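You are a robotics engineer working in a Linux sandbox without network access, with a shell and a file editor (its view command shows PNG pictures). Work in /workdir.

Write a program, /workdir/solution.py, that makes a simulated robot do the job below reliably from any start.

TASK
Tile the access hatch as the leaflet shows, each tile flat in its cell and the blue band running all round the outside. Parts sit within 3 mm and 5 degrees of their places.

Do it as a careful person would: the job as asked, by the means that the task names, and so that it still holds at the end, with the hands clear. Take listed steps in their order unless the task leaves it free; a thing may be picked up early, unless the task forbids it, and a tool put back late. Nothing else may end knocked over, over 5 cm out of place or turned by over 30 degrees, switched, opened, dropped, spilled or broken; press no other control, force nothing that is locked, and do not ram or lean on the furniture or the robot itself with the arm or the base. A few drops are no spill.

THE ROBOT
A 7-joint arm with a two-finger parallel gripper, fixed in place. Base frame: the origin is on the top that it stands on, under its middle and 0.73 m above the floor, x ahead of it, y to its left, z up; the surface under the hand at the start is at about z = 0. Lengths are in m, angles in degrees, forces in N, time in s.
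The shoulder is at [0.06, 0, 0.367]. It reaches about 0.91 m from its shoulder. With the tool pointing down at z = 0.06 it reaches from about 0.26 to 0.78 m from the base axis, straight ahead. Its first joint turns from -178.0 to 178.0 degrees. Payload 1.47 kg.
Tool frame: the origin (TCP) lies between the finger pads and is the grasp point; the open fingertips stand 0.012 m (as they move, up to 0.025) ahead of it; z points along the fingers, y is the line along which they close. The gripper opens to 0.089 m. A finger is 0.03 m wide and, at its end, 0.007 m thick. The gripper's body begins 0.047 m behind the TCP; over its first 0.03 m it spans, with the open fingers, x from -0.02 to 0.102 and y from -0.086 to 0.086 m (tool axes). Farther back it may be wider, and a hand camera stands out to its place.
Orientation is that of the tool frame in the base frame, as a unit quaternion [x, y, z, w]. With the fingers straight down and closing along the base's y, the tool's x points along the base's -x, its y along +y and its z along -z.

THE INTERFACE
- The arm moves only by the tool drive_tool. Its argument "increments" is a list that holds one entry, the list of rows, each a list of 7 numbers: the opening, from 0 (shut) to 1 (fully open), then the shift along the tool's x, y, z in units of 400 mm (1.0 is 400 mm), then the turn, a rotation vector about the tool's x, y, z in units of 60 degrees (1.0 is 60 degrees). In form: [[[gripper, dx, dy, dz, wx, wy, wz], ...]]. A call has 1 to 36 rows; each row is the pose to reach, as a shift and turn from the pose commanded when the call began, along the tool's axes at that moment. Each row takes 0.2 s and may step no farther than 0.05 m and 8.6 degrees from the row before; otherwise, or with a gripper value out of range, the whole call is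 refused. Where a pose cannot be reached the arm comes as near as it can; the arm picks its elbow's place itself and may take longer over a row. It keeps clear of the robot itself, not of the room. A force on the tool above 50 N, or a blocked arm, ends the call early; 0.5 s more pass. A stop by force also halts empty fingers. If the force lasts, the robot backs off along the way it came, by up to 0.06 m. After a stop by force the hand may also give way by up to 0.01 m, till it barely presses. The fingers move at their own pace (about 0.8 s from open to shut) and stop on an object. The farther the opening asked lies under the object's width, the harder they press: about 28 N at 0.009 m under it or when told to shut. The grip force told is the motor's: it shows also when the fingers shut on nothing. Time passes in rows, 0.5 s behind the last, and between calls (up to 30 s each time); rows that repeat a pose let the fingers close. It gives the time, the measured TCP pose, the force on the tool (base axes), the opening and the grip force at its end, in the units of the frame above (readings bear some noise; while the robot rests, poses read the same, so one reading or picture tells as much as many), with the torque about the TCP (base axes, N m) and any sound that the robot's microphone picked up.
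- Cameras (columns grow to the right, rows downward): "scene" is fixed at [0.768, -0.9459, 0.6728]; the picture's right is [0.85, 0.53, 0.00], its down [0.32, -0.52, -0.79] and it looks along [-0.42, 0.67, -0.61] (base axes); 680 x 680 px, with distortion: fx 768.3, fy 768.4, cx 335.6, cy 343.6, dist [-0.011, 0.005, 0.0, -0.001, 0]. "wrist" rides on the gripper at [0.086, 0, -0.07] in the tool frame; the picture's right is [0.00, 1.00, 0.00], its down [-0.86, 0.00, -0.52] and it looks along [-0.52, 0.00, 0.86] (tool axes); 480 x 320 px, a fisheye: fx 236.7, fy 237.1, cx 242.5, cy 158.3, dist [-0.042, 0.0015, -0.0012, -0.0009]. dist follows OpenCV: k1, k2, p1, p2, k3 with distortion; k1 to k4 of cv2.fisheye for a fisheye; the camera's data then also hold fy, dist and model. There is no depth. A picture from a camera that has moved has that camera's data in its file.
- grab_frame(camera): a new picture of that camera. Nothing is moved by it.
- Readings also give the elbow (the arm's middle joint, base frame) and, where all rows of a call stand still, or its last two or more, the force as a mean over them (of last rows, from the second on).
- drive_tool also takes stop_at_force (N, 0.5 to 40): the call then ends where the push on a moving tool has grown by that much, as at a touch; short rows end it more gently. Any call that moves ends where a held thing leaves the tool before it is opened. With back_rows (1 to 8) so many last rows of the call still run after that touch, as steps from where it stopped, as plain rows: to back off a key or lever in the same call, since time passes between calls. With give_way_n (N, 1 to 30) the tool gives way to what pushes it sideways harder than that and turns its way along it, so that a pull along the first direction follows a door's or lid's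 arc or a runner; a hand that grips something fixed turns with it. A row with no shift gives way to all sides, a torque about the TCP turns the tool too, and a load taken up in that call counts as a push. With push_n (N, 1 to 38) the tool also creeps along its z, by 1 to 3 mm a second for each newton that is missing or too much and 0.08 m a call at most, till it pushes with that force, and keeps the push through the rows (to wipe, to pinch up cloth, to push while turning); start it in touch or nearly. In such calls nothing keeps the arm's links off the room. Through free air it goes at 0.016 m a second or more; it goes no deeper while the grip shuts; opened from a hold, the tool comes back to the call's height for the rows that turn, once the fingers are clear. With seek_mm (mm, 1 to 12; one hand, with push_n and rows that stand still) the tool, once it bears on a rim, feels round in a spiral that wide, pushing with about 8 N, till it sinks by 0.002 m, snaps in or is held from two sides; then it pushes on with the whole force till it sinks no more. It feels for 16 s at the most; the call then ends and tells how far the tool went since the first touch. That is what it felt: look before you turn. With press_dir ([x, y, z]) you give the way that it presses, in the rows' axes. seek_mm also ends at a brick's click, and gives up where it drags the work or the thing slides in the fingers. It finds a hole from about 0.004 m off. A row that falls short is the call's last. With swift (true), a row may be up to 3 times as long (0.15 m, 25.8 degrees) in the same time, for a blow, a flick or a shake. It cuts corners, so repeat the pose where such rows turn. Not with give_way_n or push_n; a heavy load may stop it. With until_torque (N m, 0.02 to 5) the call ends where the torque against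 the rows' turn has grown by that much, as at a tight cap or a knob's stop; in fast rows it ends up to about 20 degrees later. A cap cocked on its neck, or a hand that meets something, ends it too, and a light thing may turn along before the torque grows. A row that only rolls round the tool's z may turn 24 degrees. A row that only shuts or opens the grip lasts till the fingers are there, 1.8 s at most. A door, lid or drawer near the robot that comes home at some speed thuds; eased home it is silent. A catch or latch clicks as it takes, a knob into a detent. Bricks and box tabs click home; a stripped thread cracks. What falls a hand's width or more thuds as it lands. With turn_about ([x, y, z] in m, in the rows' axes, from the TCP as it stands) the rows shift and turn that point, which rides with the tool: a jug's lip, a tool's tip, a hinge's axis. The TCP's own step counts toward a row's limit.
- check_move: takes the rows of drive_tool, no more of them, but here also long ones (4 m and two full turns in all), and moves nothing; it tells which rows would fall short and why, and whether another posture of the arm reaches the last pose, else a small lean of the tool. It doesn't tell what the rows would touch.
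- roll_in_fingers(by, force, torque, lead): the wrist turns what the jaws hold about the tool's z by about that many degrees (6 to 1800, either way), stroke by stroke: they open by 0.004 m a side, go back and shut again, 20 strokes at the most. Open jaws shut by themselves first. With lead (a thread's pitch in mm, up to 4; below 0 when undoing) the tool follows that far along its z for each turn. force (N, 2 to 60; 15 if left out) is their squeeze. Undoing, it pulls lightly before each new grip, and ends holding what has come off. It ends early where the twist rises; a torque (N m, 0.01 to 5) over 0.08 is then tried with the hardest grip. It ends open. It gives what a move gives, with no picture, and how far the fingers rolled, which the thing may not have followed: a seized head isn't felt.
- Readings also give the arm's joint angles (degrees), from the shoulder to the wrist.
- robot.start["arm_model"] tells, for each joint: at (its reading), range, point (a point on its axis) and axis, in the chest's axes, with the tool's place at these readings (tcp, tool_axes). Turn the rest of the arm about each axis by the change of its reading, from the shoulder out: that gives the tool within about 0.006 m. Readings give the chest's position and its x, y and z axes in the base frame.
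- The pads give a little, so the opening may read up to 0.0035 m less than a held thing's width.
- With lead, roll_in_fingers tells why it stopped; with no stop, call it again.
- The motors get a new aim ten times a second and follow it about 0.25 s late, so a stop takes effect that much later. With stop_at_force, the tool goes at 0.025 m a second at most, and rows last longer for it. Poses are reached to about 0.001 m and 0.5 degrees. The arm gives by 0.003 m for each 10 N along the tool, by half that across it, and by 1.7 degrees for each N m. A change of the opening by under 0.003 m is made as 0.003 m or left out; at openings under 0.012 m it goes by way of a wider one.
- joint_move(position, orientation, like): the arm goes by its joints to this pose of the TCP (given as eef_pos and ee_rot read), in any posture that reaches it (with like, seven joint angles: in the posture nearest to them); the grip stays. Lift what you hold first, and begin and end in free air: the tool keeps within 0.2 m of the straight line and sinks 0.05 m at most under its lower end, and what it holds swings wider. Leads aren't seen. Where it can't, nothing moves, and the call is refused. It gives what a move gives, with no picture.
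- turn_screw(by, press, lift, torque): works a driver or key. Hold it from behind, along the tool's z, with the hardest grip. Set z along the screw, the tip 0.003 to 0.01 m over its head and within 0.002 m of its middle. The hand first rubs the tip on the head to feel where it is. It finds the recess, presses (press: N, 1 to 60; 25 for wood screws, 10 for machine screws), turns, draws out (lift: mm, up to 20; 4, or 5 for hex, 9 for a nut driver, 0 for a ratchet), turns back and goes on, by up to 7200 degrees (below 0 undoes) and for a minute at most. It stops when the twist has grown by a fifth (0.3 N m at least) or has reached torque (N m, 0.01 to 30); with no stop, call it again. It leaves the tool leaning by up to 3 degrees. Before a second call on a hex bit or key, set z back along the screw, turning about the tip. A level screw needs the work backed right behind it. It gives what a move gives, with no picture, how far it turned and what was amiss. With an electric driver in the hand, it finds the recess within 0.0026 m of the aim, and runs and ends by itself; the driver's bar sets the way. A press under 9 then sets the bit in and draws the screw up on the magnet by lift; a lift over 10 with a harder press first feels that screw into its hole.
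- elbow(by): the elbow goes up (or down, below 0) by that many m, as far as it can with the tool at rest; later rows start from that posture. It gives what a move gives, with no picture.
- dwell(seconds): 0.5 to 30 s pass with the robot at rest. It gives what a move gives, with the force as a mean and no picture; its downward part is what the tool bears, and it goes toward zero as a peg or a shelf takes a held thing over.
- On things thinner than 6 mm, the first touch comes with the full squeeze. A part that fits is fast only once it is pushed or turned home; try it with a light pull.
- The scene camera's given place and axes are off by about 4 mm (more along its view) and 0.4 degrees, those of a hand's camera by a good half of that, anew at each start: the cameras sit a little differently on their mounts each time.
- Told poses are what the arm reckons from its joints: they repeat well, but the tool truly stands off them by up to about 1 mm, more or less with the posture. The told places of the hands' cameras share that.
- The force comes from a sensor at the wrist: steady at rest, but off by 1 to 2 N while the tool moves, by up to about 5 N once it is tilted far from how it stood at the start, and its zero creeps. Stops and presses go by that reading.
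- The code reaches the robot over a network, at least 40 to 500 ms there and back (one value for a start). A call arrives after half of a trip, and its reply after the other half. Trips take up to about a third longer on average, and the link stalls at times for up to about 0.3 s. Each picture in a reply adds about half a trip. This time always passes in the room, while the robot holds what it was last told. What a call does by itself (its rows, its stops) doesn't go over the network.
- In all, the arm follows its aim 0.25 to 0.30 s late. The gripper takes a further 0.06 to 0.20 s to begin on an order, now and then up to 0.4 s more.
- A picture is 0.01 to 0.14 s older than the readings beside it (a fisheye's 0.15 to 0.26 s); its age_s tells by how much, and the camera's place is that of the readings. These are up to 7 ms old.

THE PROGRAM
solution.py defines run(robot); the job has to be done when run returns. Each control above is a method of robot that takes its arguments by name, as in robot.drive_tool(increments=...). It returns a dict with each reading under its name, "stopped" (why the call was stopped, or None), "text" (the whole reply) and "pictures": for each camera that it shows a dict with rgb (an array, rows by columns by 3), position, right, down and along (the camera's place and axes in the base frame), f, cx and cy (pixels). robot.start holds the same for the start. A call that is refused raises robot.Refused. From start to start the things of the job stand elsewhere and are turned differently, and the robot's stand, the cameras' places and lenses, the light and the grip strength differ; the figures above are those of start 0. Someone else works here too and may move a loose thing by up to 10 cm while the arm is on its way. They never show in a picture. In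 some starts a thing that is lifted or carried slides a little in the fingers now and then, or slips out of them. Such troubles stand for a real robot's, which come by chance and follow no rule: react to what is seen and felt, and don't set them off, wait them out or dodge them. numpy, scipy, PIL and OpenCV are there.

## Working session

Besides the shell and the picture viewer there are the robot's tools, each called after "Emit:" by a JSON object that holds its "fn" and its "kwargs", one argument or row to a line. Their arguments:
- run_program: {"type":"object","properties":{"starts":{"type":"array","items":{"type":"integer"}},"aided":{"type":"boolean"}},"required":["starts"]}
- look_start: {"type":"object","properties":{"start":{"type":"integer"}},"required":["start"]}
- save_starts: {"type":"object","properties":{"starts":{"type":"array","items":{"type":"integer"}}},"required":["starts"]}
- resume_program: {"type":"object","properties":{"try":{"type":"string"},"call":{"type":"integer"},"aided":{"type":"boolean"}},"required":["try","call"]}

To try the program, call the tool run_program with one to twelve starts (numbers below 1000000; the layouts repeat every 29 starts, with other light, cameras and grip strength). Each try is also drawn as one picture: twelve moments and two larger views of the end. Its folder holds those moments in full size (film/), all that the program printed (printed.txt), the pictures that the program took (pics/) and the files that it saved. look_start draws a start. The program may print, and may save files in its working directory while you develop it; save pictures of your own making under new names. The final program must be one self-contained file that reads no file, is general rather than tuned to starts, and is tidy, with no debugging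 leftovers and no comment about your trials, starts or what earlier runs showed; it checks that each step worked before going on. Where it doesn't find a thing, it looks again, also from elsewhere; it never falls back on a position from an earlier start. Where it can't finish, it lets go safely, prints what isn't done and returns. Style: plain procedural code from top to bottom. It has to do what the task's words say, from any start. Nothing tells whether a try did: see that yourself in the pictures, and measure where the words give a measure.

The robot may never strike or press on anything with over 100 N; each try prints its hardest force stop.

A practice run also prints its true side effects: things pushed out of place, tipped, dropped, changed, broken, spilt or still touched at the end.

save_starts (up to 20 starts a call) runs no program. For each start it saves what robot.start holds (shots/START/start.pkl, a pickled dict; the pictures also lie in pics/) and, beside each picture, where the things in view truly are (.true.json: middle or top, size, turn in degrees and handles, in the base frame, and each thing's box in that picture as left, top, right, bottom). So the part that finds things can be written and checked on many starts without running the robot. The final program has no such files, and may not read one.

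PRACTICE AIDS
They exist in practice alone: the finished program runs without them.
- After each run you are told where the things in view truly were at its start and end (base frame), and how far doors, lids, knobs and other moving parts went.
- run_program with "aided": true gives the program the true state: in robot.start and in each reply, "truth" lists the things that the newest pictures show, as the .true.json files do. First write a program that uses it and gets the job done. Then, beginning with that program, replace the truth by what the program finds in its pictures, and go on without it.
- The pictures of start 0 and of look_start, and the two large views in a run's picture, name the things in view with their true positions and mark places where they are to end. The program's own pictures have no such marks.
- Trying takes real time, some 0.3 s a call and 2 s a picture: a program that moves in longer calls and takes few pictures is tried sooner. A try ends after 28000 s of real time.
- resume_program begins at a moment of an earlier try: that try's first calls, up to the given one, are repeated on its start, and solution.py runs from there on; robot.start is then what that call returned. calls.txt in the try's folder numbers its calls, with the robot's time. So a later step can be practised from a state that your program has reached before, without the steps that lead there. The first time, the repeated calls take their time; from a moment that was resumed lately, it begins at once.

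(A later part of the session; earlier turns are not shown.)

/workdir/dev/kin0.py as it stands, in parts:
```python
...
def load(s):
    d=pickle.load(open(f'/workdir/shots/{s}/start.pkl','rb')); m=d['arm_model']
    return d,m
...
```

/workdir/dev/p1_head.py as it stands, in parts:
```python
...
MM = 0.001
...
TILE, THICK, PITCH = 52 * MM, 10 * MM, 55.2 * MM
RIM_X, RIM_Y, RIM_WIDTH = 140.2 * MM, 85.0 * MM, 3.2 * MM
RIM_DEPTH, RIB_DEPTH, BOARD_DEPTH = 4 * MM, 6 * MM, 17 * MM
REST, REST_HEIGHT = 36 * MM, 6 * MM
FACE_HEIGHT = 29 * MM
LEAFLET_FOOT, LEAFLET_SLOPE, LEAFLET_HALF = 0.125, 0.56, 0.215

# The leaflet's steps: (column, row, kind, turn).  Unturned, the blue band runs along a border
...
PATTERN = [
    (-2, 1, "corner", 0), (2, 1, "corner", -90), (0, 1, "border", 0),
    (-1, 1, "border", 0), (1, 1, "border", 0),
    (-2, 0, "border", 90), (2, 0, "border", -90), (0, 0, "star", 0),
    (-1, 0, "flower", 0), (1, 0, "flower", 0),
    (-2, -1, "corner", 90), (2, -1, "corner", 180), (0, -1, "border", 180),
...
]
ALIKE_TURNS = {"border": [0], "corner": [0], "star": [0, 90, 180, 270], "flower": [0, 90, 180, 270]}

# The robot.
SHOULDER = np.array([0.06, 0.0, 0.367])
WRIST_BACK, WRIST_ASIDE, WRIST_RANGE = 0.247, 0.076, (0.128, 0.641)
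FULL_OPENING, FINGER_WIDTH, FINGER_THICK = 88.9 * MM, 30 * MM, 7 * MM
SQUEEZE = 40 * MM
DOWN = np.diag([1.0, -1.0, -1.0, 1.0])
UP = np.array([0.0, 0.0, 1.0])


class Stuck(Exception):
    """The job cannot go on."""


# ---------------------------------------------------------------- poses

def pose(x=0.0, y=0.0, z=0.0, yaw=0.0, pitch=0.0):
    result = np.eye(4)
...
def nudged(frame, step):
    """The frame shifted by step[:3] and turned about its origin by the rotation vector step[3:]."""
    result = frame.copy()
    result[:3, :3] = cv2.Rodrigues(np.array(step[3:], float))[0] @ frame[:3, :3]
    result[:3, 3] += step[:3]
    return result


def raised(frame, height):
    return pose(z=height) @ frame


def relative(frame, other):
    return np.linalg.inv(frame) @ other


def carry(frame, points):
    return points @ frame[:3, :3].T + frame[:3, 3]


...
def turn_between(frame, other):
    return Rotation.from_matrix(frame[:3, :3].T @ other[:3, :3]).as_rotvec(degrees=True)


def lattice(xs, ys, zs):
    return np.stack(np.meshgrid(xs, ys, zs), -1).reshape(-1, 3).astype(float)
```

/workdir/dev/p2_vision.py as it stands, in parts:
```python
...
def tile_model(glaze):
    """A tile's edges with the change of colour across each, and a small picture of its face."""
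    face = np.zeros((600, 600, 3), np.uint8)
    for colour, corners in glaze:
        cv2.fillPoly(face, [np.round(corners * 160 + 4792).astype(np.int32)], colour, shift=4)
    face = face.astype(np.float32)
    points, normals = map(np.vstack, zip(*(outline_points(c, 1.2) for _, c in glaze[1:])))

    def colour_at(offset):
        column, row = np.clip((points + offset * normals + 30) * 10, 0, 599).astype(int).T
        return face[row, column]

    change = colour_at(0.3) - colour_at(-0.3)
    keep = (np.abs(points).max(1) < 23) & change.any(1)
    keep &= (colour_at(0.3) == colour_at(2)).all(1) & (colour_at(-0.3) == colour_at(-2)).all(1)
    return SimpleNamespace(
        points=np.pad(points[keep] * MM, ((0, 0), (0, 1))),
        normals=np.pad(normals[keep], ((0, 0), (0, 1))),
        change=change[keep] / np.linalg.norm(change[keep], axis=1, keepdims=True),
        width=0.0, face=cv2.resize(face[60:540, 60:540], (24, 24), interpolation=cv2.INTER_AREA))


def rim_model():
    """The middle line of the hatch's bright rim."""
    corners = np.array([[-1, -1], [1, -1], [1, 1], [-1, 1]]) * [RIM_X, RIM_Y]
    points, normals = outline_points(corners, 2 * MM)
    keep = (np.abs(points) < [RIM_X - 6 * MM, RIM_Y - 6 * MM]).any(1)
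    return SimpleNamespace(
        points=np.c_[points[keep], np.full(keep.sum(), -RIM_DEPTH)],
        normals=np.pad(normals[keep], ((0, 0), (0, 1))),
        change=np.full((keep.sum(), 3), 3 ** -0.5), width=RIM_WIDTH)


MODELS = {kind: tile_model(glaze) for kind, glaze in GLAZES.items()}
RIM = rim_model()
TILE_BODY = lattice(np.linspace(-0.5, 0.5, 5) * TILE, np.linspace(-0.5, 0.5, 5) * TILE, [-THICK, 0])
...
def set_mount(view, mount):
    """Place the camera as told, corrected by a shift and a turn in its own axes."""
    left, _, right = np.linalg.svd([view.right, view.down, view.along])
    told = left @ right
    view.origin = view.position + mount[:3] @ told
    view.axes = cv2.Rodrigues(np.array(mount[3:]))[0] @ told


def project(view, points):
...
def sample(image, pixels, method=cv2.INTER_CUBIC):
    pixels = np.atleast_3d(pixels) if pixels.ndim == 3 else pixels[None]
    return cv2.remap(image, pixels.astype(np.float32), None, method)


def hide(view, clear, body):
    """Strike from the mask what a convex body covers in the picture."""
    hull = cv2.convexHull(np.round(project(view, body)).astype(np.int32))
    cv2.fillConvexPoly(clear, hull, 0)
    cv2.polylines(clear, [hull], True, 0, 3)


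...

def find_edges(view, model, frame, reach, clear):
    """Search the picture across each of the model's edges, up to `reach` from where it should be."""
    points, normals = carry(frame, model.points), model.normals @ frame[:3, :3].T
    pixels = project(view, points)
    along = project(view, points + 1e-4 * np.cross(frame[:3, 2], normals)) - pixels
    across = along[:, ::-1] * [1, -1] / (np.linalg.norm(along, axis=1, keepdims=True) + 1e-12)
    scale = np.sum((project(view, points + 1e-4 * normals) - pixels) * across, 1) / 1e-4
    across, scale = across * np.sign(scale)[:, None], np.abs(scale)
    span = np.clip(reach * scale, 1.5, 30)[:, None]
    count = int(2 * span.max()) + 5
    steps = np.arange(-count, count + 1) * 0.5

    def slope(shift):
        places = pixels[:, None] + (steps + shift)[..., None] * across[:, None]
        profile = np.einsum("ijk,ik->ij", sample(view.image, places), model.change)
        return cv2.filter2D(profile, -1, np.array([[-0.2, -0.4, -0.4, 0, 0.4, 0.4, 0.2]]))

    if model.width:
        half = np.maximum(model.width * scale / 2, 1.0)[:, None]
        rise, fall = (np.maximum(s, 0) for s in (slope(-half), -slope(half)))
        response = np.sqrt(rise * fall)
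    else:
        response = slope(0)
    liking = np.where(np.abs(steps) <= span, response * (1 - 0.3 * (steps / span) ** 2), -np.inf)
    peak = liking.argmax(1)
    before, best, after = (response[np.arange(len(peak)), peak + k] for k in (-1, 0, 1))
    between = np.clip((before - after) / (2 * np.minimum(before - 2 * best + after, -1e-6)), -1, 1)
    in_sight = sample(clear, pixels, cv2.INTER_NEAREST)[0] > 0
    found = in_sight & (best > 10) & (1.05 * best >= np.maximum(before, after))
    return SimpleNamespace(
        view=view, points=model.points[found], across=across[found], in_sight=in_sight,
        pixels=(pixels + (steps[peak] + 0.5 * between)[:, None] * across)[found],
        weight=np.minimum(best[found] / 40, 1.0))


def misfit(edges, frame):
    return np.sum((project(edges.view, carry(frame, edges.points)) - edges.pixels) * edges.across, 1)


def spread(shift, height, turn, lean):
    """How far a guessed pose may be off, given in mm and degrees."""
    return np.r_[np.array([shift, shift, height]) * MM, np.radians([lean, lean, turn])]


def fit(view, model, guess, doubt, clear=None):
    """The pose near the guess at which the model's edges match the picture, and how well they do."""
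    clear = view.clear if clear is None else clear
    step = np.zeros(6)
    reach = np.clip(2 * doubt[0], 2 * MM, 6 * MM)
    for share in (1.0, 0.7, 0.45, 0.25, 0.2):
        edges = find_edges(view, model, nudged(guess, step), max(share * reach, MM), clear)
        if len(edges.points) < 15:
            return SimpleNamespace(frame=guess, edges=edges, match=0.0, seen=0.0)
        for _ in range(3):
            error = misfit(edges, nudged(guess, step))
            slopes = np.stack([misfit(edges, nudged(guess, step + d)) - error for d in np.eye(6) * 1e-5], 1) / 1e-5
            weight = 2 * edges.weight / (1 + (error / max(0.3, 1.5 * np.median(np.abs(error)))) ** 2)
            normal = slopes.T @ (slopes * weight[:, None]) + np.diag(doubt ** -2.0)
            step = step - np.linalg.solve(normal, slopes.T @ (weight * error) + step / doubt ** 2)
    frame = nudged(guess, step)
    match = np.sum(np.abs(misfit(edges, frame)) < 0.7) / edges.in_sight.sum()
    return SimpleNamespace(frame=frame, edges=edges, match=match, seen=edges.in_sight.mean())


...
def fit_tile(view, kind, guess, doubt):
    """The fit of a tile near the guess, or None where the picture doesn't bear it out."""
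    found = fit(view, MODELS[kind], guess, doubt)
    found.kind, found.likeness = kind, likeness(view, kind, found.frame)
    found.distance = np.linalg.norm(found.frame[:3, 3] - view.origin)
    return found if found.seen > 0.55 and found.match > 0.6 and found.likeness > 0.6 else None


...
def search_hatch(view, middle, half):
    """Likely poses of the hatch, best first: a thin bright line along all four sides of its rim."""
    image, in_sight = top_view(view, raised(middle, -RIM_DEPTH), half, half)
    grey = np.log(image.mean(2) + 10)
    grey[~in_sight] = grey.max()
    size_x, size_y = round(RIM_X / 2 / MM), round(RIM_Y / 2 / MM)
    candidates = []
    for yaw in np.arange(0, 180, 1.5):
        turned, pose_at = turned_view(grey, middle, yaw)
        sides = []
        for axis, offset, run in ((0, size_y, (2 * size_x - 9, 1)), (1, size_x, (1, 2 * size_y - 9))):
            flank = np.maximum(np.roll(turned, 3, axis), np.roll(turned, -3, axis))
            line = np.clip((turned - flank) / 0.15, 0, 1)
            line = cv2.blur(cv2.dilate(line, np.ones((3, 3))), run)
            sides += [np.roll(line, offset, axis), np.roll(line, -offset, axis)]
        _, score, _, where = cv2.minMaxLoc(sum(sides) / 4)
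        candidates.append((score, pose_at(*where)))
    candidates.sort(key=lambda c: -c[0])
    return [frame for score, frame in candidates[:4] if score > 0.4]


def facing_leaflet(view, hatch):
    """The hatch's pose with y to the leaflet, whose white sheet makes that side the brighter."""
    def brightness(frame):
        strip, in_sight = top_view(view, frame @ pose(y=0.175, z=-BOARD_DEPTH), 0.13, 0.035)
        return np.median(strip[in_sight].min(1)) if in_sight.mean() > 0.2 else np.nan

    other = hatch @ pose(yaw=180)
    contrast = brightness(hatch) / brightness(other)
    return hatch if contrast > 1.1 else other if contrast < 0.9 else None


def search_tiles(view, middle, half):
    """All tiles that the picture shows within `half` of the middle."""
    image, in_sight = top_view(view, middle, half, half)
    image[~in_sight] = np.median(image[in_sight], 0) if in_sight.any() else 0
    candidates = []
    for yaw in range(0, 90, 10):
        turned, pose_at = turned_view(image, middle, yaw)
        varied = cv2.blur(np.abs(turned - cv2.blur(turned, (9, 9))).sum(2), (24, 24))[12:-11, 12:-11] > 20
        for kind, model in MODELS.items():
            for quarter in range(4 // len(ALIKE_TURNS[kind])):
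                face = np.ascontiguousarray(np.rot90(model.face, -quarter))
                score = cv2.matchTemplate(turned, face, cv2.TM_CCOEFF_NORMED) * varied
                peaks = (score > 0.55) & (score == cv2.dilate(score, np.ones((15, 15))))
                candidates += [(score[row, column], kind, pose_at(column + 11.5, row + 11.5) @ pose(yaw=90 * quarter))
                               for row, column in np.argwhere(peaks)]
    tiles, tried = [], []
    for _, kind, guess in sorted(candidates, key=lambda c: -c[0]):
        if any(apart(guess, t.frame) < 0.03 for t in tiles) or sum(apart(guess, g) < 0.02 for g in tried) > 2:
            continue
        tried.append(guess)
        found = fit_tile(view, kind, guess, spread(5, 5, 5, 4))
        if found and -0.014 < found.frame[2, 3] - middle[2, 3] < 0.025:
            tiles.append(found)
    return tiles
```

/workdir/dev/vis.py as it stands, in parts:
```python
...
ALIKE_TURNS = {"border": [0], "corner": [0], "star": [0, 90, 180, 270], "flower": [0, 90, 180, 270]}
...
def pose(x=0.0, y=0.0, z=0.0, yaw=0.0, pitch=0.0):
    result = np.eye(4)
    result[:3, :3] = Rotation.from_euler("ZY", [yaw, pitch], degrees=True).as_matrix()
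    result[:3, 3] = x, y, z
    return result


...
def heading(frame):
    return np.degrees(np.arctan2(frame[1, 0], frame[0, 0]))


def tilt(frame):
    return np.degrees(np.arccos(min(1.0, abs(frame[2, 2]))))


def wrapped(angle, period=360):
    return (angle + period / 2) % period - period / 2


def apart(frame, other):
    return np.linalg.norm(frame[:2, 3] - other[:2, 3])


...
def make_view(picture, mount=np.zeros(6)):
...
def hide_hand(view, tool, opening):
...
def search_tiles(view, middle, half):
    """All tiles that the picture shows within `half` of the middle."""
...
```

View /workdir/pics/c9.png

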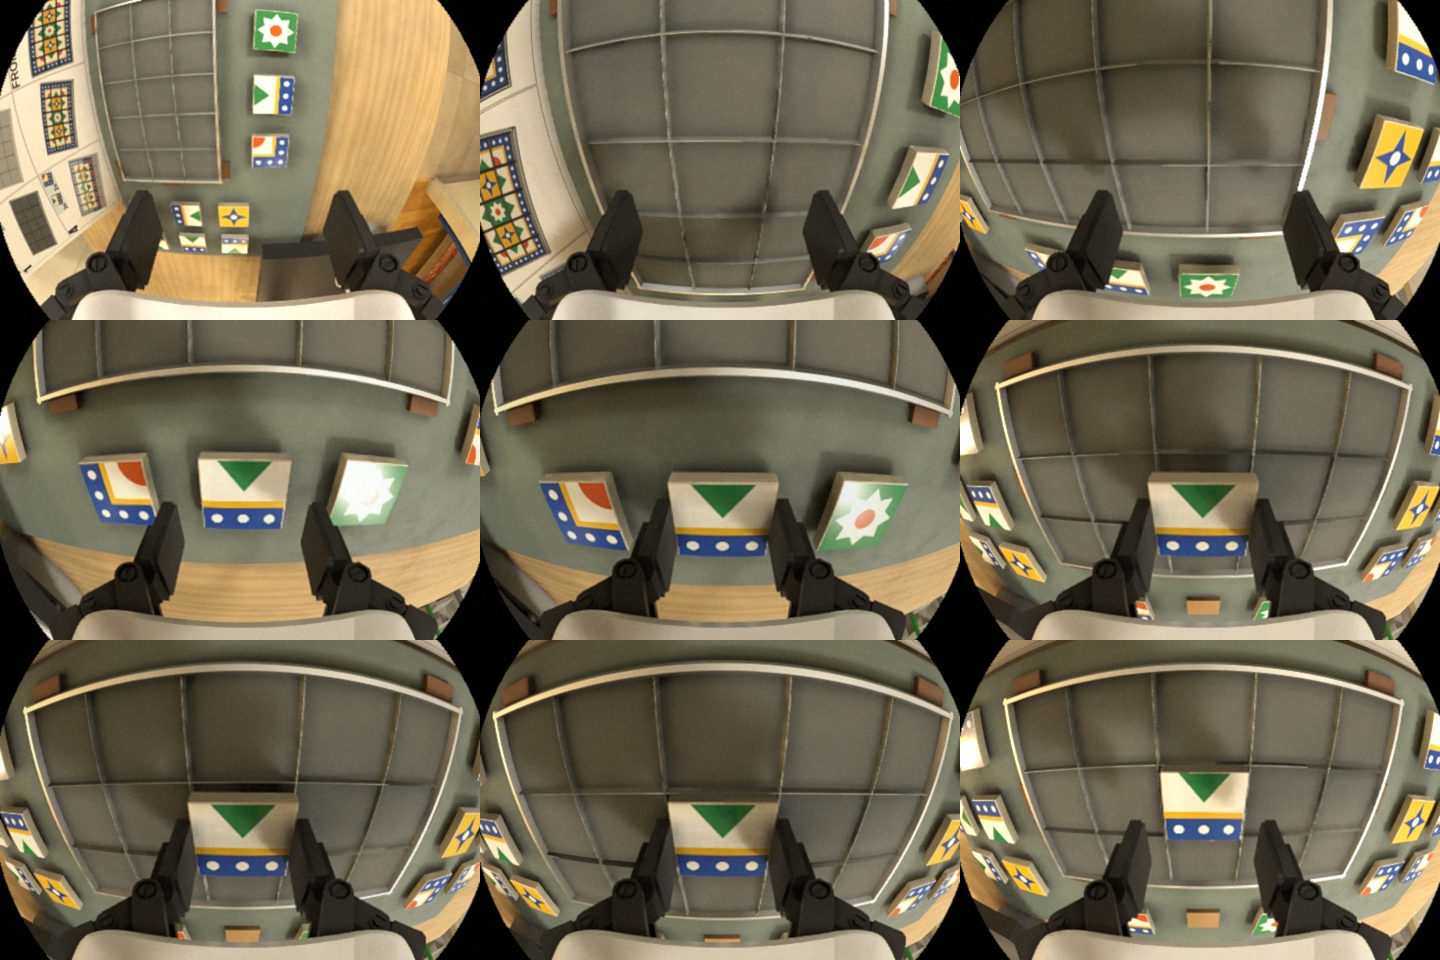

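```bash
cd /workdir/dev; cat > t_stat.py <<'EOF'
from vis import *
import pickle,json,time,sys
good=[];bad=[]
for s in range(int(sys.argv[1]),int(sys.argv[2])):
    d=pickle.load(open(f'/workdir/shots/{s}/start.pkl','rb'))
    T=[t for t in json.load(open(f'/workdir/shots/{s}/pics/000_scene.true.json'))['things'] if t['name'].endswith(' tile')]
    yaw=T[0]['yaw']+90; star_=[t for t in T if 'star' in t['name']][0]
    H=pose(*star_['centre'][:2],0.029,yaw)@pose(-0.085,0.16)
    v=make_view(d['pictures']['wrist'])
    tool=np.eye(4); tool[:3,:3]=Rotation.from_quat(d['ee_rot']).as_matrix(); tool[:3,3]=d['eef_pos']; hide_hand(v,tool,d['grip_width'])
    for f in search_tiles(v,H,0.42):
        t=min(T,key=lambda t:apart(pose(*t['centre']),f.frame)); e=apart(pose(*t['centre']),f.frame); a=wrapped(heading(f.frame)-t['yaw'],360/len(ALIKE_TURNS[f.kind]))
        (bad if e>0.015 or not t['name'].startswith(f.kind) or abs(a)>5 else good).append((f.likeness,f.match,f.seen,f.distance,e*1e3,f.frame[2,3]*1e3,tilt(f.frame)))
pickle.dump((good,bad),open(f'stat{sys.argv[1]}.pkl','wb'))
EOF
(OMP_NUM_THREADS=1 python t_stat.py 0 20 & OMP_NUM_THREADS=1 python t_stat.py 20 40; wait); python -c "
import pickle,numpy as np
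np.set_printoptions(precision=2,suppress=True,linewidth=150)
g=[];b=[]
for k in (0,20):
    x,y=pickle.load(open(f'stat{k}.pkl','rb')); g+=x;b+=y
g=np.array(g);b=np.array(b);print(len(g),len(b))
print(np.percentile(g,[0,1,5,25,50,75,95,99,100],axis=0)); print(b[np.argsort(-b[:,0])][:15])"
```

```text
420 19
[[ 0.6   0.61  0.55  0.3   0.08 25.34  0.06]
 [ 0.69  0.68  0.65  0.31  0.36 25.83  0.12]
 [ 0.75  0.81  0.89  0.33  0.84 27.42  0.26]
 [ 0.86  0.92  1.    0.39  1.99 28.54  0.59]
 [ 0.91  0.99  1.    0.48  3.63 29.15  0.99]
 [ 0.95  1.    1.    0.59  5.25 29.88  1.64]
 [ 0.97  1.    1.    0.71  9.43 31.74  2.8 ]
 [ 0.98  1.    1.    0.78 12.15 33.17  4.73]
 [ 0.98  1.    1.    0.8  13.64 34.49  9.09]]
[[  0.74   0.66   0.65   0.55 136.96  28.6    3.65]
 [  0.7    0.6    0.81   0.58 116.38  28.96   1.45]
 [  0.67   0.64   0.77   0.62 214.69  28.39   0.37]
 [  0.66   0.76   1.     0.49 332.23  28.18   6.17]
 [  0.64   0.77   1.     0.63 275.87  30.33   8.4 ]
 [  0.63   0.62   0.65   0.84 314.68  36.57  14.75]
 [  0.63   0.67   1.     0.53 289.47  28.25   5.07]
 [  0.63   0.62   1.     0.53 237.41  30.42   7.73]
 [  0.62   0.72   1.     0.5  310.44  29.21   2.34]
 [  0.62   0.66   1.     0.5   32.15  28.79   4.28]
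 [  0.62   0.66   1.     0.55  28.28  28.65   3.22]
 [  0.62   0.66   0.86   0.55 173.17  27.58   1.34]
 [  0.61   0.7    1.     0.61  33.45  29.06   4.84]
 [  0.61   0.79   1.     0.52 154.    29.82   8.42]
 [  0.61   0.74   1.     0.61 287.41  29.32   6.62]]
```

```bash
cd /workdir/dev; python - <<'EOF'
import re
h=open('p1_head.py').read()
h=h.replace('''FACE_HEIGHT = 29 * MM
''','''FACE_HEIGHT = 29 * MM
ON_REST, ON_BOARD = THICK + REST_HEIGHT - BOARD_DEPTH, THICK - BOARD_DEPTH
''')
h=h.replace('''"flower": [0, 90, 180, 270]}
''','''"flower": [0, 90, 180, 270]}
KINDS = [kind for _, _, kind, _ in PATTERN]
''')
h=h.replace('''SQUEEZE = 40 * MM
''','''MAX_TWIST = 150
''')
h=h.replace('''UP = np.array([0.0, 0.0, 1.0])

''','''
# How it works: openings, how far down a tile's sides the fingertips reach, and heights.
GAPE, RELEASE, SQUEEZE = 66 * MM, 58 * MM, 40 * MM
DEEP, SHALLOW, MAX_DROP = 5 * MM, 2.5 * MM, 3 * MM
LEANS = (0, 10, 20, -12, -24)
TOUCH = 3.5
HIGH, CARRY_GAP = 0.38, 16 * MM

# Where the hand stands to look, as (x, y, z, yaw) in the hatch's frame.
SURVEY_STANDS = [(x, y, 0.18, yaw) for x, y, yaw in [
    (0, 0, 90), (0, -0.09, -90), (0.17, 0, 90), (-0.17, 0, 90), (0.17, -0.09, -90), (-0.17, -0.09, -90),
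    (0.22, -0.03, 0), (0.03, -0.03, 0), (-0.14, -0.03, 0), (-0.05, -0.03, 180), (0, -0.19, -90)]]
CLOSE_STANDS = [(0, 0, 0.1, 90), (0.06, -0.05, 0.1, 0), (0, -0.09, 0.1, -90), (-0.06, -0.05, 0.1, 180)]

''')
h=h.replace('''    """The job cannot go on."""
''','''    """The job cannot go on."""


class Mishap(Exception):
    """Things are not as they were thought to be: the hand has to look round again."""
''')
open('p1_head.py','w').write(h+'\n\n')

v=open('p2_vision.py').read()
v=v.replace('''        width=0.0, face=''','''        width=np.zeros(keep.sum()),
        face=''')
v=v.replace("3 ** -0.5), width=RIM_WIDTH)","3 ** -0.5), width=np.full(keep.sum(), RIM_WIDTH))")
v=v.replace('''    if model.width:
        half = np.maximum(model.width * scale / 2, 1.0)[:, None]
        rise, fall = (np.maximum(s, 0) for s in (slope(-half), -slope(half)))
        response = np.sqrt(rise * fall)
    else:
        response = slope(0)
''','''    half = np.where(model.width > 0, np.maximum(model.width * scale / 2, 1.0), 0)[:, None]
    response = slope(-half)
    if half.any():
        ridge = np.sqrt(np.maximum(response, 0) * np.maximum(-slope(half), 0))
        response = np.where(half > 0, ridge, response)
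''')
v=v.replace("def find_edges(view, model, frame, reach, clear):","def find_edges(view, model, frame, reach):")
v=v.replace("sample(clear, pixels, cv2.INTER_NEAREST)[0] > 0\n    found","sample(view.clear, pixels, cv2.INTER_NEAREST)[0] > 0\n    found")
v=v.replace("def fit(view, model, guess, doubt, clear=None):","def fit(view, model, guess, doubt):")
v=v.replace("    clear = view.clear if clear is None else clear\n","")
v=v.replace("max(share * reach, MM), clear)","max(share * reach, MM))")
v=v.replace('''    candidates.sort(key=lambda c: -c[0])
    return [frame for score, frame in candidates[:4] if score > 0.4]
''','''    frames = []
    for score, frame in sorted(candidates, key=lambda c: -c[0]):
        alike = sum(apart(frame, f) < 0.03 and abs(wrapped(heading(frame) - heading(f), 180)) < 10 for f in frames)
        if score > 0.3 and alike < 2:
            frames.append(frame)
    return frames[:8]
''')
a=v.index('def facing_leaflet'); b=v.index('def search_tiles')
v=v[:a]+'''def spot_hatch(view, middle, half):
    """The pose of the hatch, but for a half turn, or None if the picture doesn't show it."""
    fits = [fit(view, RIM, guess, spread(4, 3, 2, 0.3)) for guess in search_hatch(view, middle, half)]
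    fits = [found for found in fits if found.match > 0.8 and found.seen > 0.6]
    return levelled(max(fits, key=lambda found: found.match * found.seen).frame, FACE_HEIGHT) if fits else None


'''+v[b:]
v=v.replace('''        if found and -0.014 <''','''        if found and min(found.likeness, found.match) > 0.76 and -0.014 <''')
v=v.replace("apart(guess, t.frame) < 0.03 for t in tiles","apart(guess, t.frame) < 0.036 for t in tiles")
open('p2_vision.py','w').write(v.rstrip()+'\n\n\n')
h=open('p1_head.py').read()
h=h.replace('''def relative(''','''def levelled(frame, height):
    return pose(*frame[:2, 3], height, heading(frame))


def relative(''')
open('p1_head.py','w').write(h.rstrip()+'\n\n\n')
EOF
cat > p3_arm.py <<'EOF'
# ---------------------------------------------------------------- moving the arm

def tip_reach(opening):
    """How far the fingertips stand ahead of the TCP: they swing forward on links as they shut."""
    return np.sqrt(0.055 ** 2 - (opening / 2 - 0.009) ** 2) - 0.0299


def bearing(frame):
    return np.degrees(np.arctan2(frame[1, 3] - SHOULDER[1], frame[0, 3] - SHOULDER[0]))


def twist(tool):
    """About what the last joint reads at this pose."""
    return wrapped(bearing(tool) - heading(tool))


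def reachable(tool):
    arm = tool[:3, 3] - WRIST_BACK * tool[:3, 2] - SHOULDER
    along = arm @ tool[:3, 2]
    stretch = np.hypot(along, np.sqrt(arm @ arm - along ** 2) - WRIST_ASIDE)
    return WRIST_RANGE[0] < stretch < WRIST_RANGE[1] and abs(twist(tool)) < MAX_TWIST


def note(job, reply):
    job.tool = pose(*reply["eef_pos"])
    job.tool[:3, :3] = Rotation.from_quat(reply["ee_rot"]).as_matrix()
    job.width = reply["grip_width"]


def holding(job):
    return job.opening == SQUEEZE and abs(job.width - TILE) < 4 * MM


def line(start, goal, step=0.035, turn=7.5):
    """The poses of a straight move that eases in and out and turns the way the wrist has room to."""
    shift = goal[:3, 3] - start[:3, 3]
    swing = wrapped(bearing(goal) - bearing(start)) - (twist(goal) - twist(start))
    rest = np.radians(turn_between(pose(yaw=swing) @ start, goal))
    count = max(np.linalg.norm(shift) / step, (abs(swing) + np.degrees(np.linalg.norm(rest))) / turn)
    speeds = np.convolve(np.ones(int(count) + 1), np.ones(3))
    return [nudged(start, np.r_[share * shift, 0, 0, share * np.radians(swing)])
            @ nudged(np.eye(4), np.r_[0, 0, 0, share * rest]) for share in np.cumsum(speeds) / speeds.sum()]


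def rows_for(job, path):
    rows, turn = [], np.zeros(3)
    for frame in path:
        last, turn = turn, turn_between(job.tool, frame)
        if turn @ last < 0 and np.linalg.norm(turn) > 90:
            turn *= 1 - 360 / np.linalg.norm(turn)
        rows.append(np.r_[job.opening / FULL_OPENING, relative(job.tool, frame)[:3, 3] / 0.4, turn / 60].tolist())
    return [rows]


def follow(job, path, **options):
    """Drive along the poses; True if the tool got to their end."""
    for first in range(0, len(path), 36):
        part = path[first:first + 36]
        reply = job.robot.drive_tool(increments=rows_for(job, part), **options)
        note(job, reply)
        short = np.linalg.norm(relative(job.tool, part[-1])[:3, 3])
        if reply["stopped"] or short > 5 * MM or np.linalg.norm(turn_between(job.tool, part[-1])) > 3:
            return False
    return True


def glide(job, goal):
    return follow(job, line(job.tool, goal, 0.012))


def creep(job, goal, step):
    """A slow move that ends at a light touch; True if it met nothing."""
    return follow(job, line(job.tool, goal, step, 2), stop_at_force=TOUCH)


def set_fingers(job, opening):
    job.opening = opening
    follow(job, [job.tool] * 2)


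def swing_over(job, place):
    """Go high over a place by the joints, into the posture with the elbow up."""
    tools = [pose(*place[:2, 3], HIGH, heading(place) + side) @ DOWN for side in (90, -90)]
    tool = min(tools, key=lambda t: abs(twist(t)))
    try:
        note(job, job.robot.joint_move(
            position=tool[:3, 3].tolist(), orientation=Rotation.from_matrix(tool[:3, :3]).as_quat().tolist(),
            like=[float(bearing(tool)), 0, 0, 120, 0, 60, float(twist(tool))]))
    except job.robot.Refused:
        return False
    return follow(job, [job.tool] * 2)


# ---------------------------------------------------------------- room for the hand

def hand_points(opening):
    """Points on the hand's underside, as the fingers sweep between this opening and a tile's width."""
    across = np.linspace(-0.5, 0.5, 5) * FINGER_WIDTH
    tips = lattice(across, np.linspace(TILE / 2, opening / 2 + FINGER_THICK, 5), [tip_reach(TILE)])
    finger = np.vstack([tips, lattice(across, [opening / 2 + 0.016], [0])])
    body = lattice(np.linspace(-0.04, 0.11, 7), np.linspace(-0.09, 0.09, 7), [-0.04, -0.12])
    return np.vstack([finger, finger * [1, -1, 1], body])


def headroom(job, tool, opening, but=None):
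    """How far the hand, at this pose in the hatch's frame, could sink before it touches the kit."""
    points = carry(tool, hand_points(opening))
    x, y, z = points.T
    top = np.full(len(points), -BOARD_DEPTH)
    top[(np.abs(x) < RIM_X + 0.02) & (np.abs(y) < RIM_Y + 0.02)] = -RIM_DEPTH
    top[(np.abs(x) < RIM_X - 4 * MM) & (np.abs(y) < RIM_Y - 4 * MM)] = -RIB_DEPTH
    leaflet = (y - LEAFLET_FOOT + 0.012) / LEAFLET_SLOPE - BOARD_DEPTH
    room = np.min(z - np.where(np.abs(x) < LEAFLET_HALF + 0.02, np.maximum(top, leaflet), top))
    blocks = [(raised(rest, -THICK), REST) for rest in job.rests]
    blocks += [(tile.frame, TILE) for tile in job.tiles if tile is not but]
    for frame, size in blocks:
        local = (points - frame[:3, 3]) @ frame[:3, :3]
        room = local[np.abs(local[:, :2]).max(1) < size / 2 + MM, 2].min(initial=room)
    return room


def route(job, goal, then=()):
    """A clear way to a pose that the arm can go on from, or None.  It turns over the hatch if need be."""
    if not reachable(goal):
        return None
    hub = carry(job.hatch, np.array([0, -PITCH, 0]))
    by_hub = [pose(*(hub - frame[:3, 3])[:2]) @ frame for frame in (job.tool, goal)]
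    least = min(5 * MM, headroom(job, relative(job.hatch, job.tool), job.opening))
    for stops in ([job.tool, goal], [job.tool, *by_hub, goal]):
        path = [frame for leg in zip(stops, stops[1:]) for frame in line(*leg)]
        if all(headroom(job, relative(job.hatch, frame), job.opening) > least - MM for frame in path):
            sparse = path[::-(len(path) // 30 + 2)][::-1] + list(then)
            if "fall short" not in job.robot.check_move(increments=rows_for(job, sparse))["text"]:
                return path + [goal] * 2
    return None


def travel(job, goal, then=()):
    """Go to a pose through free air; False if there is no way there."""
    path = route(job, goal, then)
    if path is not None and not follow(job, path):
        raise Mishap("the arm was stopped on its way")
    return path is not None


EOF
cat > p4_kit.py <<'EOF'
# ---------------------------------------------------------------- keeping track of the kit
# job.tiles lists the tiles that lie about, with poses in the hatch's frame.  An exact one was
# measured from close by and lies flat; it then serves as a landmark.

def new_tile(kind, frame):
    return SimpleNamespace(kind=kind, frame=frame, exact=False, nudges=0)


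def forget(job, tile):
    job.tiles = [other for other in job.tiles if other is not tile]


def top_of(frame):
    return carry(frame, TILE_BODY)[:, 2].max()


def over_hatch(frame):
    return (np.abs(frame[:2, 3]) < np.array([RIM_X, RIM_Y]) + TILE / 2).all()


def places_in(cell):
    """The poses in which a tile is right for this cell."""
    column, row, kind, turn = cell
    return [pose(column * PITCH, row * PITCH, 0, turn + more) for more in ALIKE_TURNS[kind]]


def lies_near(tile, cell, shift, turn):
    return tile.kind == cell[2] and any(
        apart(tile.frame, place) < shift and abs(wrapped(heading(tile.frame) - heading(place))) < turn
        for place in places_in(cell))


def seated(tile, cell):
    return lies_near(tile, cell, 2.8 * MM, 4) and abs(top_of(tile.frame)) < 2 * MM


def empty_cells(job):
    return [cell for cell in PATTERN if not any(seated(tile, cell) for tile in job.tiles)]


def loose_tiles(job):
    return [tile for tile in job.tiles if not any(seated(tile, cell) for cell in PATTERN)]


def look(job):
    view = make_view(job.robot.grab_frame(camera="wrist")["pictures"]["wrist"], job.mount)
    hide_hand(view, job.tool, job.width)
    return view


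def fit_kit(job, view, guess, doubt, landmarks):
    """Fit the hatch by the bare stretches of its rim and by some tiles."""
    clear = view.clear.copy()
    for tile in job.tiles:
        hide(view, clear, carry(guess @ tile.frame, TILE_BODY))
    bare = sample(clear, project(view, carry(guess, RIM.points)), cv2.INTER_NEAREST)[0] > 0
    parts = [(RIM.points[bare], RIM.normals[bare], RIM.change[bare], RIM.width[bare])]
    for tile in landmarks:
        model = MODELS[tile.kind]
        parts.append((carry(tile.frame, model.points), model.normals @ tile.frame[:3, :3].T, model.change, model.width))
    points, normals, change, width = (np.concatenate(part) for part in zip(*parts))
    if len(points) < 30:
        return SimpleNamespace(frame=guess, match=0.0)
    return fit(view, SimpleNamespace(points=points, normals=normals, change=change, width=width), guess, doubt)


def hatch_in(job, view, near):
    """The hatch's pose as this picture shows it around a place, or None if it isn't where it was."""
    landmarks = [tile for tile in job.tiles if tile.exact and apart(tile.frame, near) < 0.14]
    found = fit_kit(job, view, job.hatch, spread(1.2, 0.6, 0.3, 0.15), landmarks)
    return found.frame if found.match > 0.55 and apart(found.frame, job.hatch) < 3 * MM else None


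def follow_hatch(job, view):
    """The hatch's pose as this picture shows it, or None.  job.hatch follows if the board was moved."""
    landmarks = [tile for tile in job.tiles if tile.exact and over_hatch(tile.frame)]
    found = fit_kit(job, view, job.hatch, spread(4, 2, 1.5, 0.3), landmarks)
    if found.match < 0.65:
        guesses = [guess @ pose(yaw=180) if guess[:3, 0] @ job.hatch[:3, 0] < 0 else guess
                   for guess in search_hatch(view, job.hatch, 0.32)]
        fits = [fit_kit(job, view, guess, spread(4, 2, 1.5, 0.3), landmarks) for guess in guesses]
        found = max(fits + [found], key=lambda f: f.match)
        if found.match < 0.75:
            return None
    if apart(found.frame, job.hatch) > 1.5 * MM or abs(heading(relative(job.hatch, found.frame))) > 0.5:
        job.hatch = levelled(found.frame, job.hatch[2, 3])
    return found.frame


def survey(job):
    """Look round till all the tiles are accounted for; gives the pictures that it took."""
    views, sightings, tiles = [], [], []
    for stand in SURVEY_STANDS:
        if not travel(job, job.hatch @ pose(*stand) @ DOWN):
            continue
        view = look(job)
        hatch = follow_hatch(job, view)
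        if hatch is None:
            continue
        views.append(view)
        sightings += [(found.distance, new_tile(found.kind, relative(hatch, found.frame)))
                      for found in search_tiles(view, hatch, 0.46)]
        tiles = merged([tile for _, tile in sorted(sightings, key=lambda s: s[0])], job.tiles)
        if len(views) > 1 and len(tiles) == len(PATTERN):
            break
    if not views:
        raise Stuck("the hatch is out of sight")
    job.tiles = tiles
    return views


def merged(sightings, known):
    """One entry for each tile: the known one where it lies as it did, or is covered by another."""
    def unmoved(tile, other):
        shift = carry(tile.frame, TILE_BODY[:, None]) - carry(other.frame, TILE_BODY)
        turn = wrapped(heading(tile.frame) - heading(other.frame), 360 / len(ALIKE_TURNS[tile.kind]))
        return tile.kind == other.kind and abs(turn) < 5 and np.linalg.norm(shift, axis=2).min(0).max() < 3.5 * MM

    def wanted(tile):
        return sum(other.kind == tile.kind for other in tiles) < KINDS.count(tile.kind)

    tiles = []
    for tile in sightings:
        if wanted(tile) and all(apart(tile.frame, other.frame) > 0.025 for other in tiles):
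            tiles.append(next((other for other in known if other.exact and unmoved(tile, other)), tile))
    for tile in known:
        covered = any(apart(tile.frame, other.frame) < 0.065 and top_of(other.frame) > tile.frame[2, 3] + 7 * MM
                      for other in tiles)
        if covered and wanted(tile) and not any(unmoved(tile, other) for other in tiles):
            tiles.append(tile)
    return tiles


def look_again(job, find, offsets):
    """What `find` gives from a picture here or, as glare may hide a glaze, from a little aside."""
    start = job.tool
    found = find(look(job))
    for offset in offsets:
        if found is None and travel(job, start @ offset):
            found = find(look(job))
    return found


def examine(job, tile):
    """Measure a tile from close by; gives its pose in the base frame."""
    def find(view):
        guess = job.hatch @ tile.frame
        found = fit_tile(view, tile.kind, guess, spread(3, 2, 3, 3))
        if found is None or found.match < 0.85:
            near = [f for f in search_tiles(view, levelled(guess, guess[2, 3]), 0.09)
                    if f.kind == tile.kind and apart(f.frame, guess) < 0.03]
            found = max(near, key=lambda f: f.match, default=found)
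        if found is None:
            return None
        hatch = hatch_in(job, view, tile.frame) if over_hatch(tile.frame) else job.hatch
        if hatch is None:
            return None
        tile.frame, tile.exact = relative(hatch, found.frame), False
        for level in [0] if over_hatch(tile.frame) else [ON_REST, ON_BOARD]:
            if tilt(tile.frame) < 2 and abs(tile.frame[2, 3] - level) < 1.3 * MM:
                flat = fit(view, MODELS[tile.kind], hatch @ levelled(tile.frame, level), spread(1, 0.01, 1, 0.01))
                tile.frame, tile.exact = levelled(relative(hatch, flat.frame), level), True
        return hatch @ tile.frame

    tile.exact = False
    frame = look_again(job, find, [pose(-0.05, 0, -0.02), pose(0, 0.06, -0.03), pose(0, -0.06, -0.03)])
    if frame is None:
        forget(job, tile)
        raise Mishap("a tile is not where it was")
    return frame


# ---------------------------------------------------------------- getting ready

def find_hatch(job):
    """Find the hatch and stand over it: first where the scene camera sees it, else by a sweep."""
    glide(job, raised(job.tool, max(HIGH - job.tool[2, 3], 0)))
    sweep = [pose(0, 0, 0, turn) @ pose(0.45, 0, FACE_HEIGHT) for turn in (0, -45, 45, -90, 90, -135, 135)]
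    scene = make_view(job.robot.start["pictures"]["scene"])
    for place in [spot_hatch(scene, pose(0.3, 0, FACE_HEIGHT), 0.8)] + sweep:
        for _ in range(3):
            if place is None or not swing_over(job, place):
                break
            place = spot_hatch(look(job), levelled(job.tool, FACE_HEIGHT), 0.45)
            if place is not None and apart(place, job.tool) < 0.05:
                job.hatch = place
                return
    raise Stuck("the hatch was not found")


def face_leaflet(job):
    """Turn the hatch's frame so that y points to the leaflet, which stands on the side free of tiles."""
    if sum(tile.frame[1, 3] for tile in job.tiles) > 0:
        job.hatch = job.hatch @ pose(yaw=180)
        for tile in job.tiles:
            tile.frame = pose(yaw=180) @ tile.frame


def feel_height(job):
    """Set the hatch's height by a touch of the shut fingers on the floor of a cell."""
    for column in (0, -1, 1, -2, 2):
        tips = job.hatch @ pose(column * PITCH, 0, -THICK, 90) @ DOWN @ pose(z=-tip_reach(0))
        clear = all(apart(job.hatch @ tile.frame, tips) > 0.06 for tile in job.tiles)
        if not clear or not travel(job, raised(tips, 0.04)):
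            continue
        set_fingers(job, 0)
        touched = creep(job, raised(tips, 8 * MM), 4 * MM) and not creep(job, raised(tips, -8 * MM), 0.5 * MM)
        rise = job.tool[2, 3] - tips[2, 3]
        glide(job, raised(tips, 0.04))
        set_fingers(job, GAPE)
        if touched and abs(rise) < 7 * MM:
            job.hatch = raised(job.hatch, rise)
            return
    raise Stuck("the floor of the hatch was not felt")


def calibrate(job, views):
    """Solve for the camera's mount and the places of the hatch and the resting tiles, all together."""
    tiles = [tile for tile in job.tiles if tilt(tile.frame) < 4 and abs(tile.frame[2, 3] - ON_REST) < 3.5 * MM]
    models = [RIM] + [MODELS[tile.kind] for tile in tiles]
    frames = [job.hatch] + [job.hatch @ levelled(tile.frame, ON_REST) for tile in tiles]
    for doubt in (spread(4, 3, 2, 0.5), spread(1, 1, 0.5, 0.2)):
        fits = [(index, fit(view, model, frame, doubt))
                for view in views for index, (model, frame) in enumerate(zip(models, frames))
                if np.linalg.norm(frame[:3, 3] - view.origin) < 0.34]
        fits = [(index, found.edges) for index, found in fits if found.match > 0.8 and found.seen > 0.5]

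        def shifted(values):
            for view in views:
                set_mount(view, values[:6] * MM)
            return [nudged(frame, np.array([x, y, 0, 0, 0, turn]) * MM)
                    for frame, (x, y, turn) in zip(frames, values[6:].reshape(-1, 3))]

        def errors(values):
            moved = shifted(values)
            return np.concatenate([misfit(edges, moved[index]) * edges.weight for index, edges in fits] + [values / 20])

        start = np.r_[job.mount / MM, np.zeros(3 * len(frames))]
        values = least_squares(errors, start, loss="soft_l1", f_scale=0.5, max_nfev=12).x
        job.mount, frames = values[:6] * MM, shifted(values)
    job.hatch = frames[0]
    for index, tile in enumerate(tiles, 1):
        tile.frame = relative(job.hatch, frames[index])
        tile.exact = sum(seen == index for seen, _ in fits) > 1


def get_ready(job):
    find_hatch(job)
    views = survey(job)
    face_leaflet(job)
    for stand in CLOSE_STANDS:
        if travel(job, job.hatch @ pose(*stand) @ DOWN):
            views.append(look(job))
    feel_height(job)
    calibrate(job, views)


EOF
cat > p5_job.py <<'EOF'
# ---------------------------------------------------------------- choosing a grip

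def grip_pose(turn, lean, depth):
    """The tool's pose in a tile's frame, with the middle of the fingertips this far under its face."""
    return pose(0, 0, -depth, turn) @ DOWN @ pose(pitch=lean) @ pose(z=-tip_reach(TILE))


def hover(job, frame, grip):
    """The tool's pose, in the base frame, with a tile lifted from its place to the height for carrying."""
    return job.hatch @ raised(frame, max(CARRY_GAP - carry(frame, TILE_BODY)[:, 2].min(), 0.025)) @ grip


def in_reach(job, frame, grip):
    return reachable(job.hatch @ frame @ grip) and reachable(hover(job, frame, grip))


def depth_for(job, frame, turn, lean, but):
    """How deep the open fingers can reach down a tile's sides without touching anything else."""
    return DEEP + min(0, headroom(job, frame @ grip_pose(turn, lean, DEEP), GAPE, but) - 0.7 * MM)


def grips_on(job, frame, but=None):
    """The grips that the arm can take on a tile in this pose, as (cost, turn, lean, depth)."""
    for turn in (0, 90, 180, 270):
        for lean in LEANS:
            grip = grip_pose(turn, lean, DEEP)
            if in_reach(job, frame, grip) and (depth := depth_for(job, frame, turn, lean, but)) >= SHALLOW:
                yield tilt(frame @ grip) / 5 + abs(lean) / 10 + (DEEP - depth) / MM, turn, lean, depth


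def direct_grips(job, frame, cell, but=None):
    """Those of the grips with which the tile can go straight into the cell."""
    for cost, turn, lean, depth in grips_on(job, frame, but):
        for place in places_in(cell):
            if abs(lean) <= 10 and tilt(frame) < 5 and in_reach(job, place, grip_pose(turn, lean, DEEP)):
                room = headroom(job, place @ grip_pose(turn, lean, 0), RELEASE, but)
                deepest = min(depth, room + MAX_DROP)
                if deepest >= SHALLOW:
                    yield cost + (max(deepest - room, 0) + depth - deepest) / MM, turn, lean, deepest


def free_rests(job):
    return [rest for rest in job.rests if all(apart(rest, tile.frame) > 0.075 for tile in job.tiles)]


# ---------------------------------------------------------------- handling a tile

def take(job, tile, turn, lean, depth):
    """Look at a tile, pinch it and lift it.  Gives the grip, or None if it has to be planned anew."""
    expected = tile.frame
    frame = examine(job, tile)
    grip = grip_pose(turn, lean, min(depth, depth_for(job, tile.frame, turn, lean, tile)))
    if np.abs(carry(tile.frame, TILE_BODY) - carry(expected, TILE_BODY)).max() > 6 * MM:
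        return None
    if depth_for(job, tile.frame, turn, lean, tile) < SHALLOW or tile not in_list(loose_tiles(job)):
        return None
    forget(job, tile)
    if not glide(job, raised(frame @ grip, 0.01)) or not creep(job, frame @ grip, 1.5 * MM):
        raise Mishap("something is in the fingers' way")
    set_fingers(job, SQUEEZE)
    if not holding(job):
        raise Mishap("the fingers missed a tile")
    if tile.exact and tile.frame[2, 3] == ON_REST and all(apart(rest, tile.frame) > REST for rest in job.rests):
        job.rests.append(levelled(tile.frame, ON_REST))
    grip = relative(frame, job.tool)
    if not glide(job, hover(job, tile.frame, grip)) or not holding(job):
        raise Mishap("a tile slipped out")
    return grip
EOF
```

```text
(no output)
```

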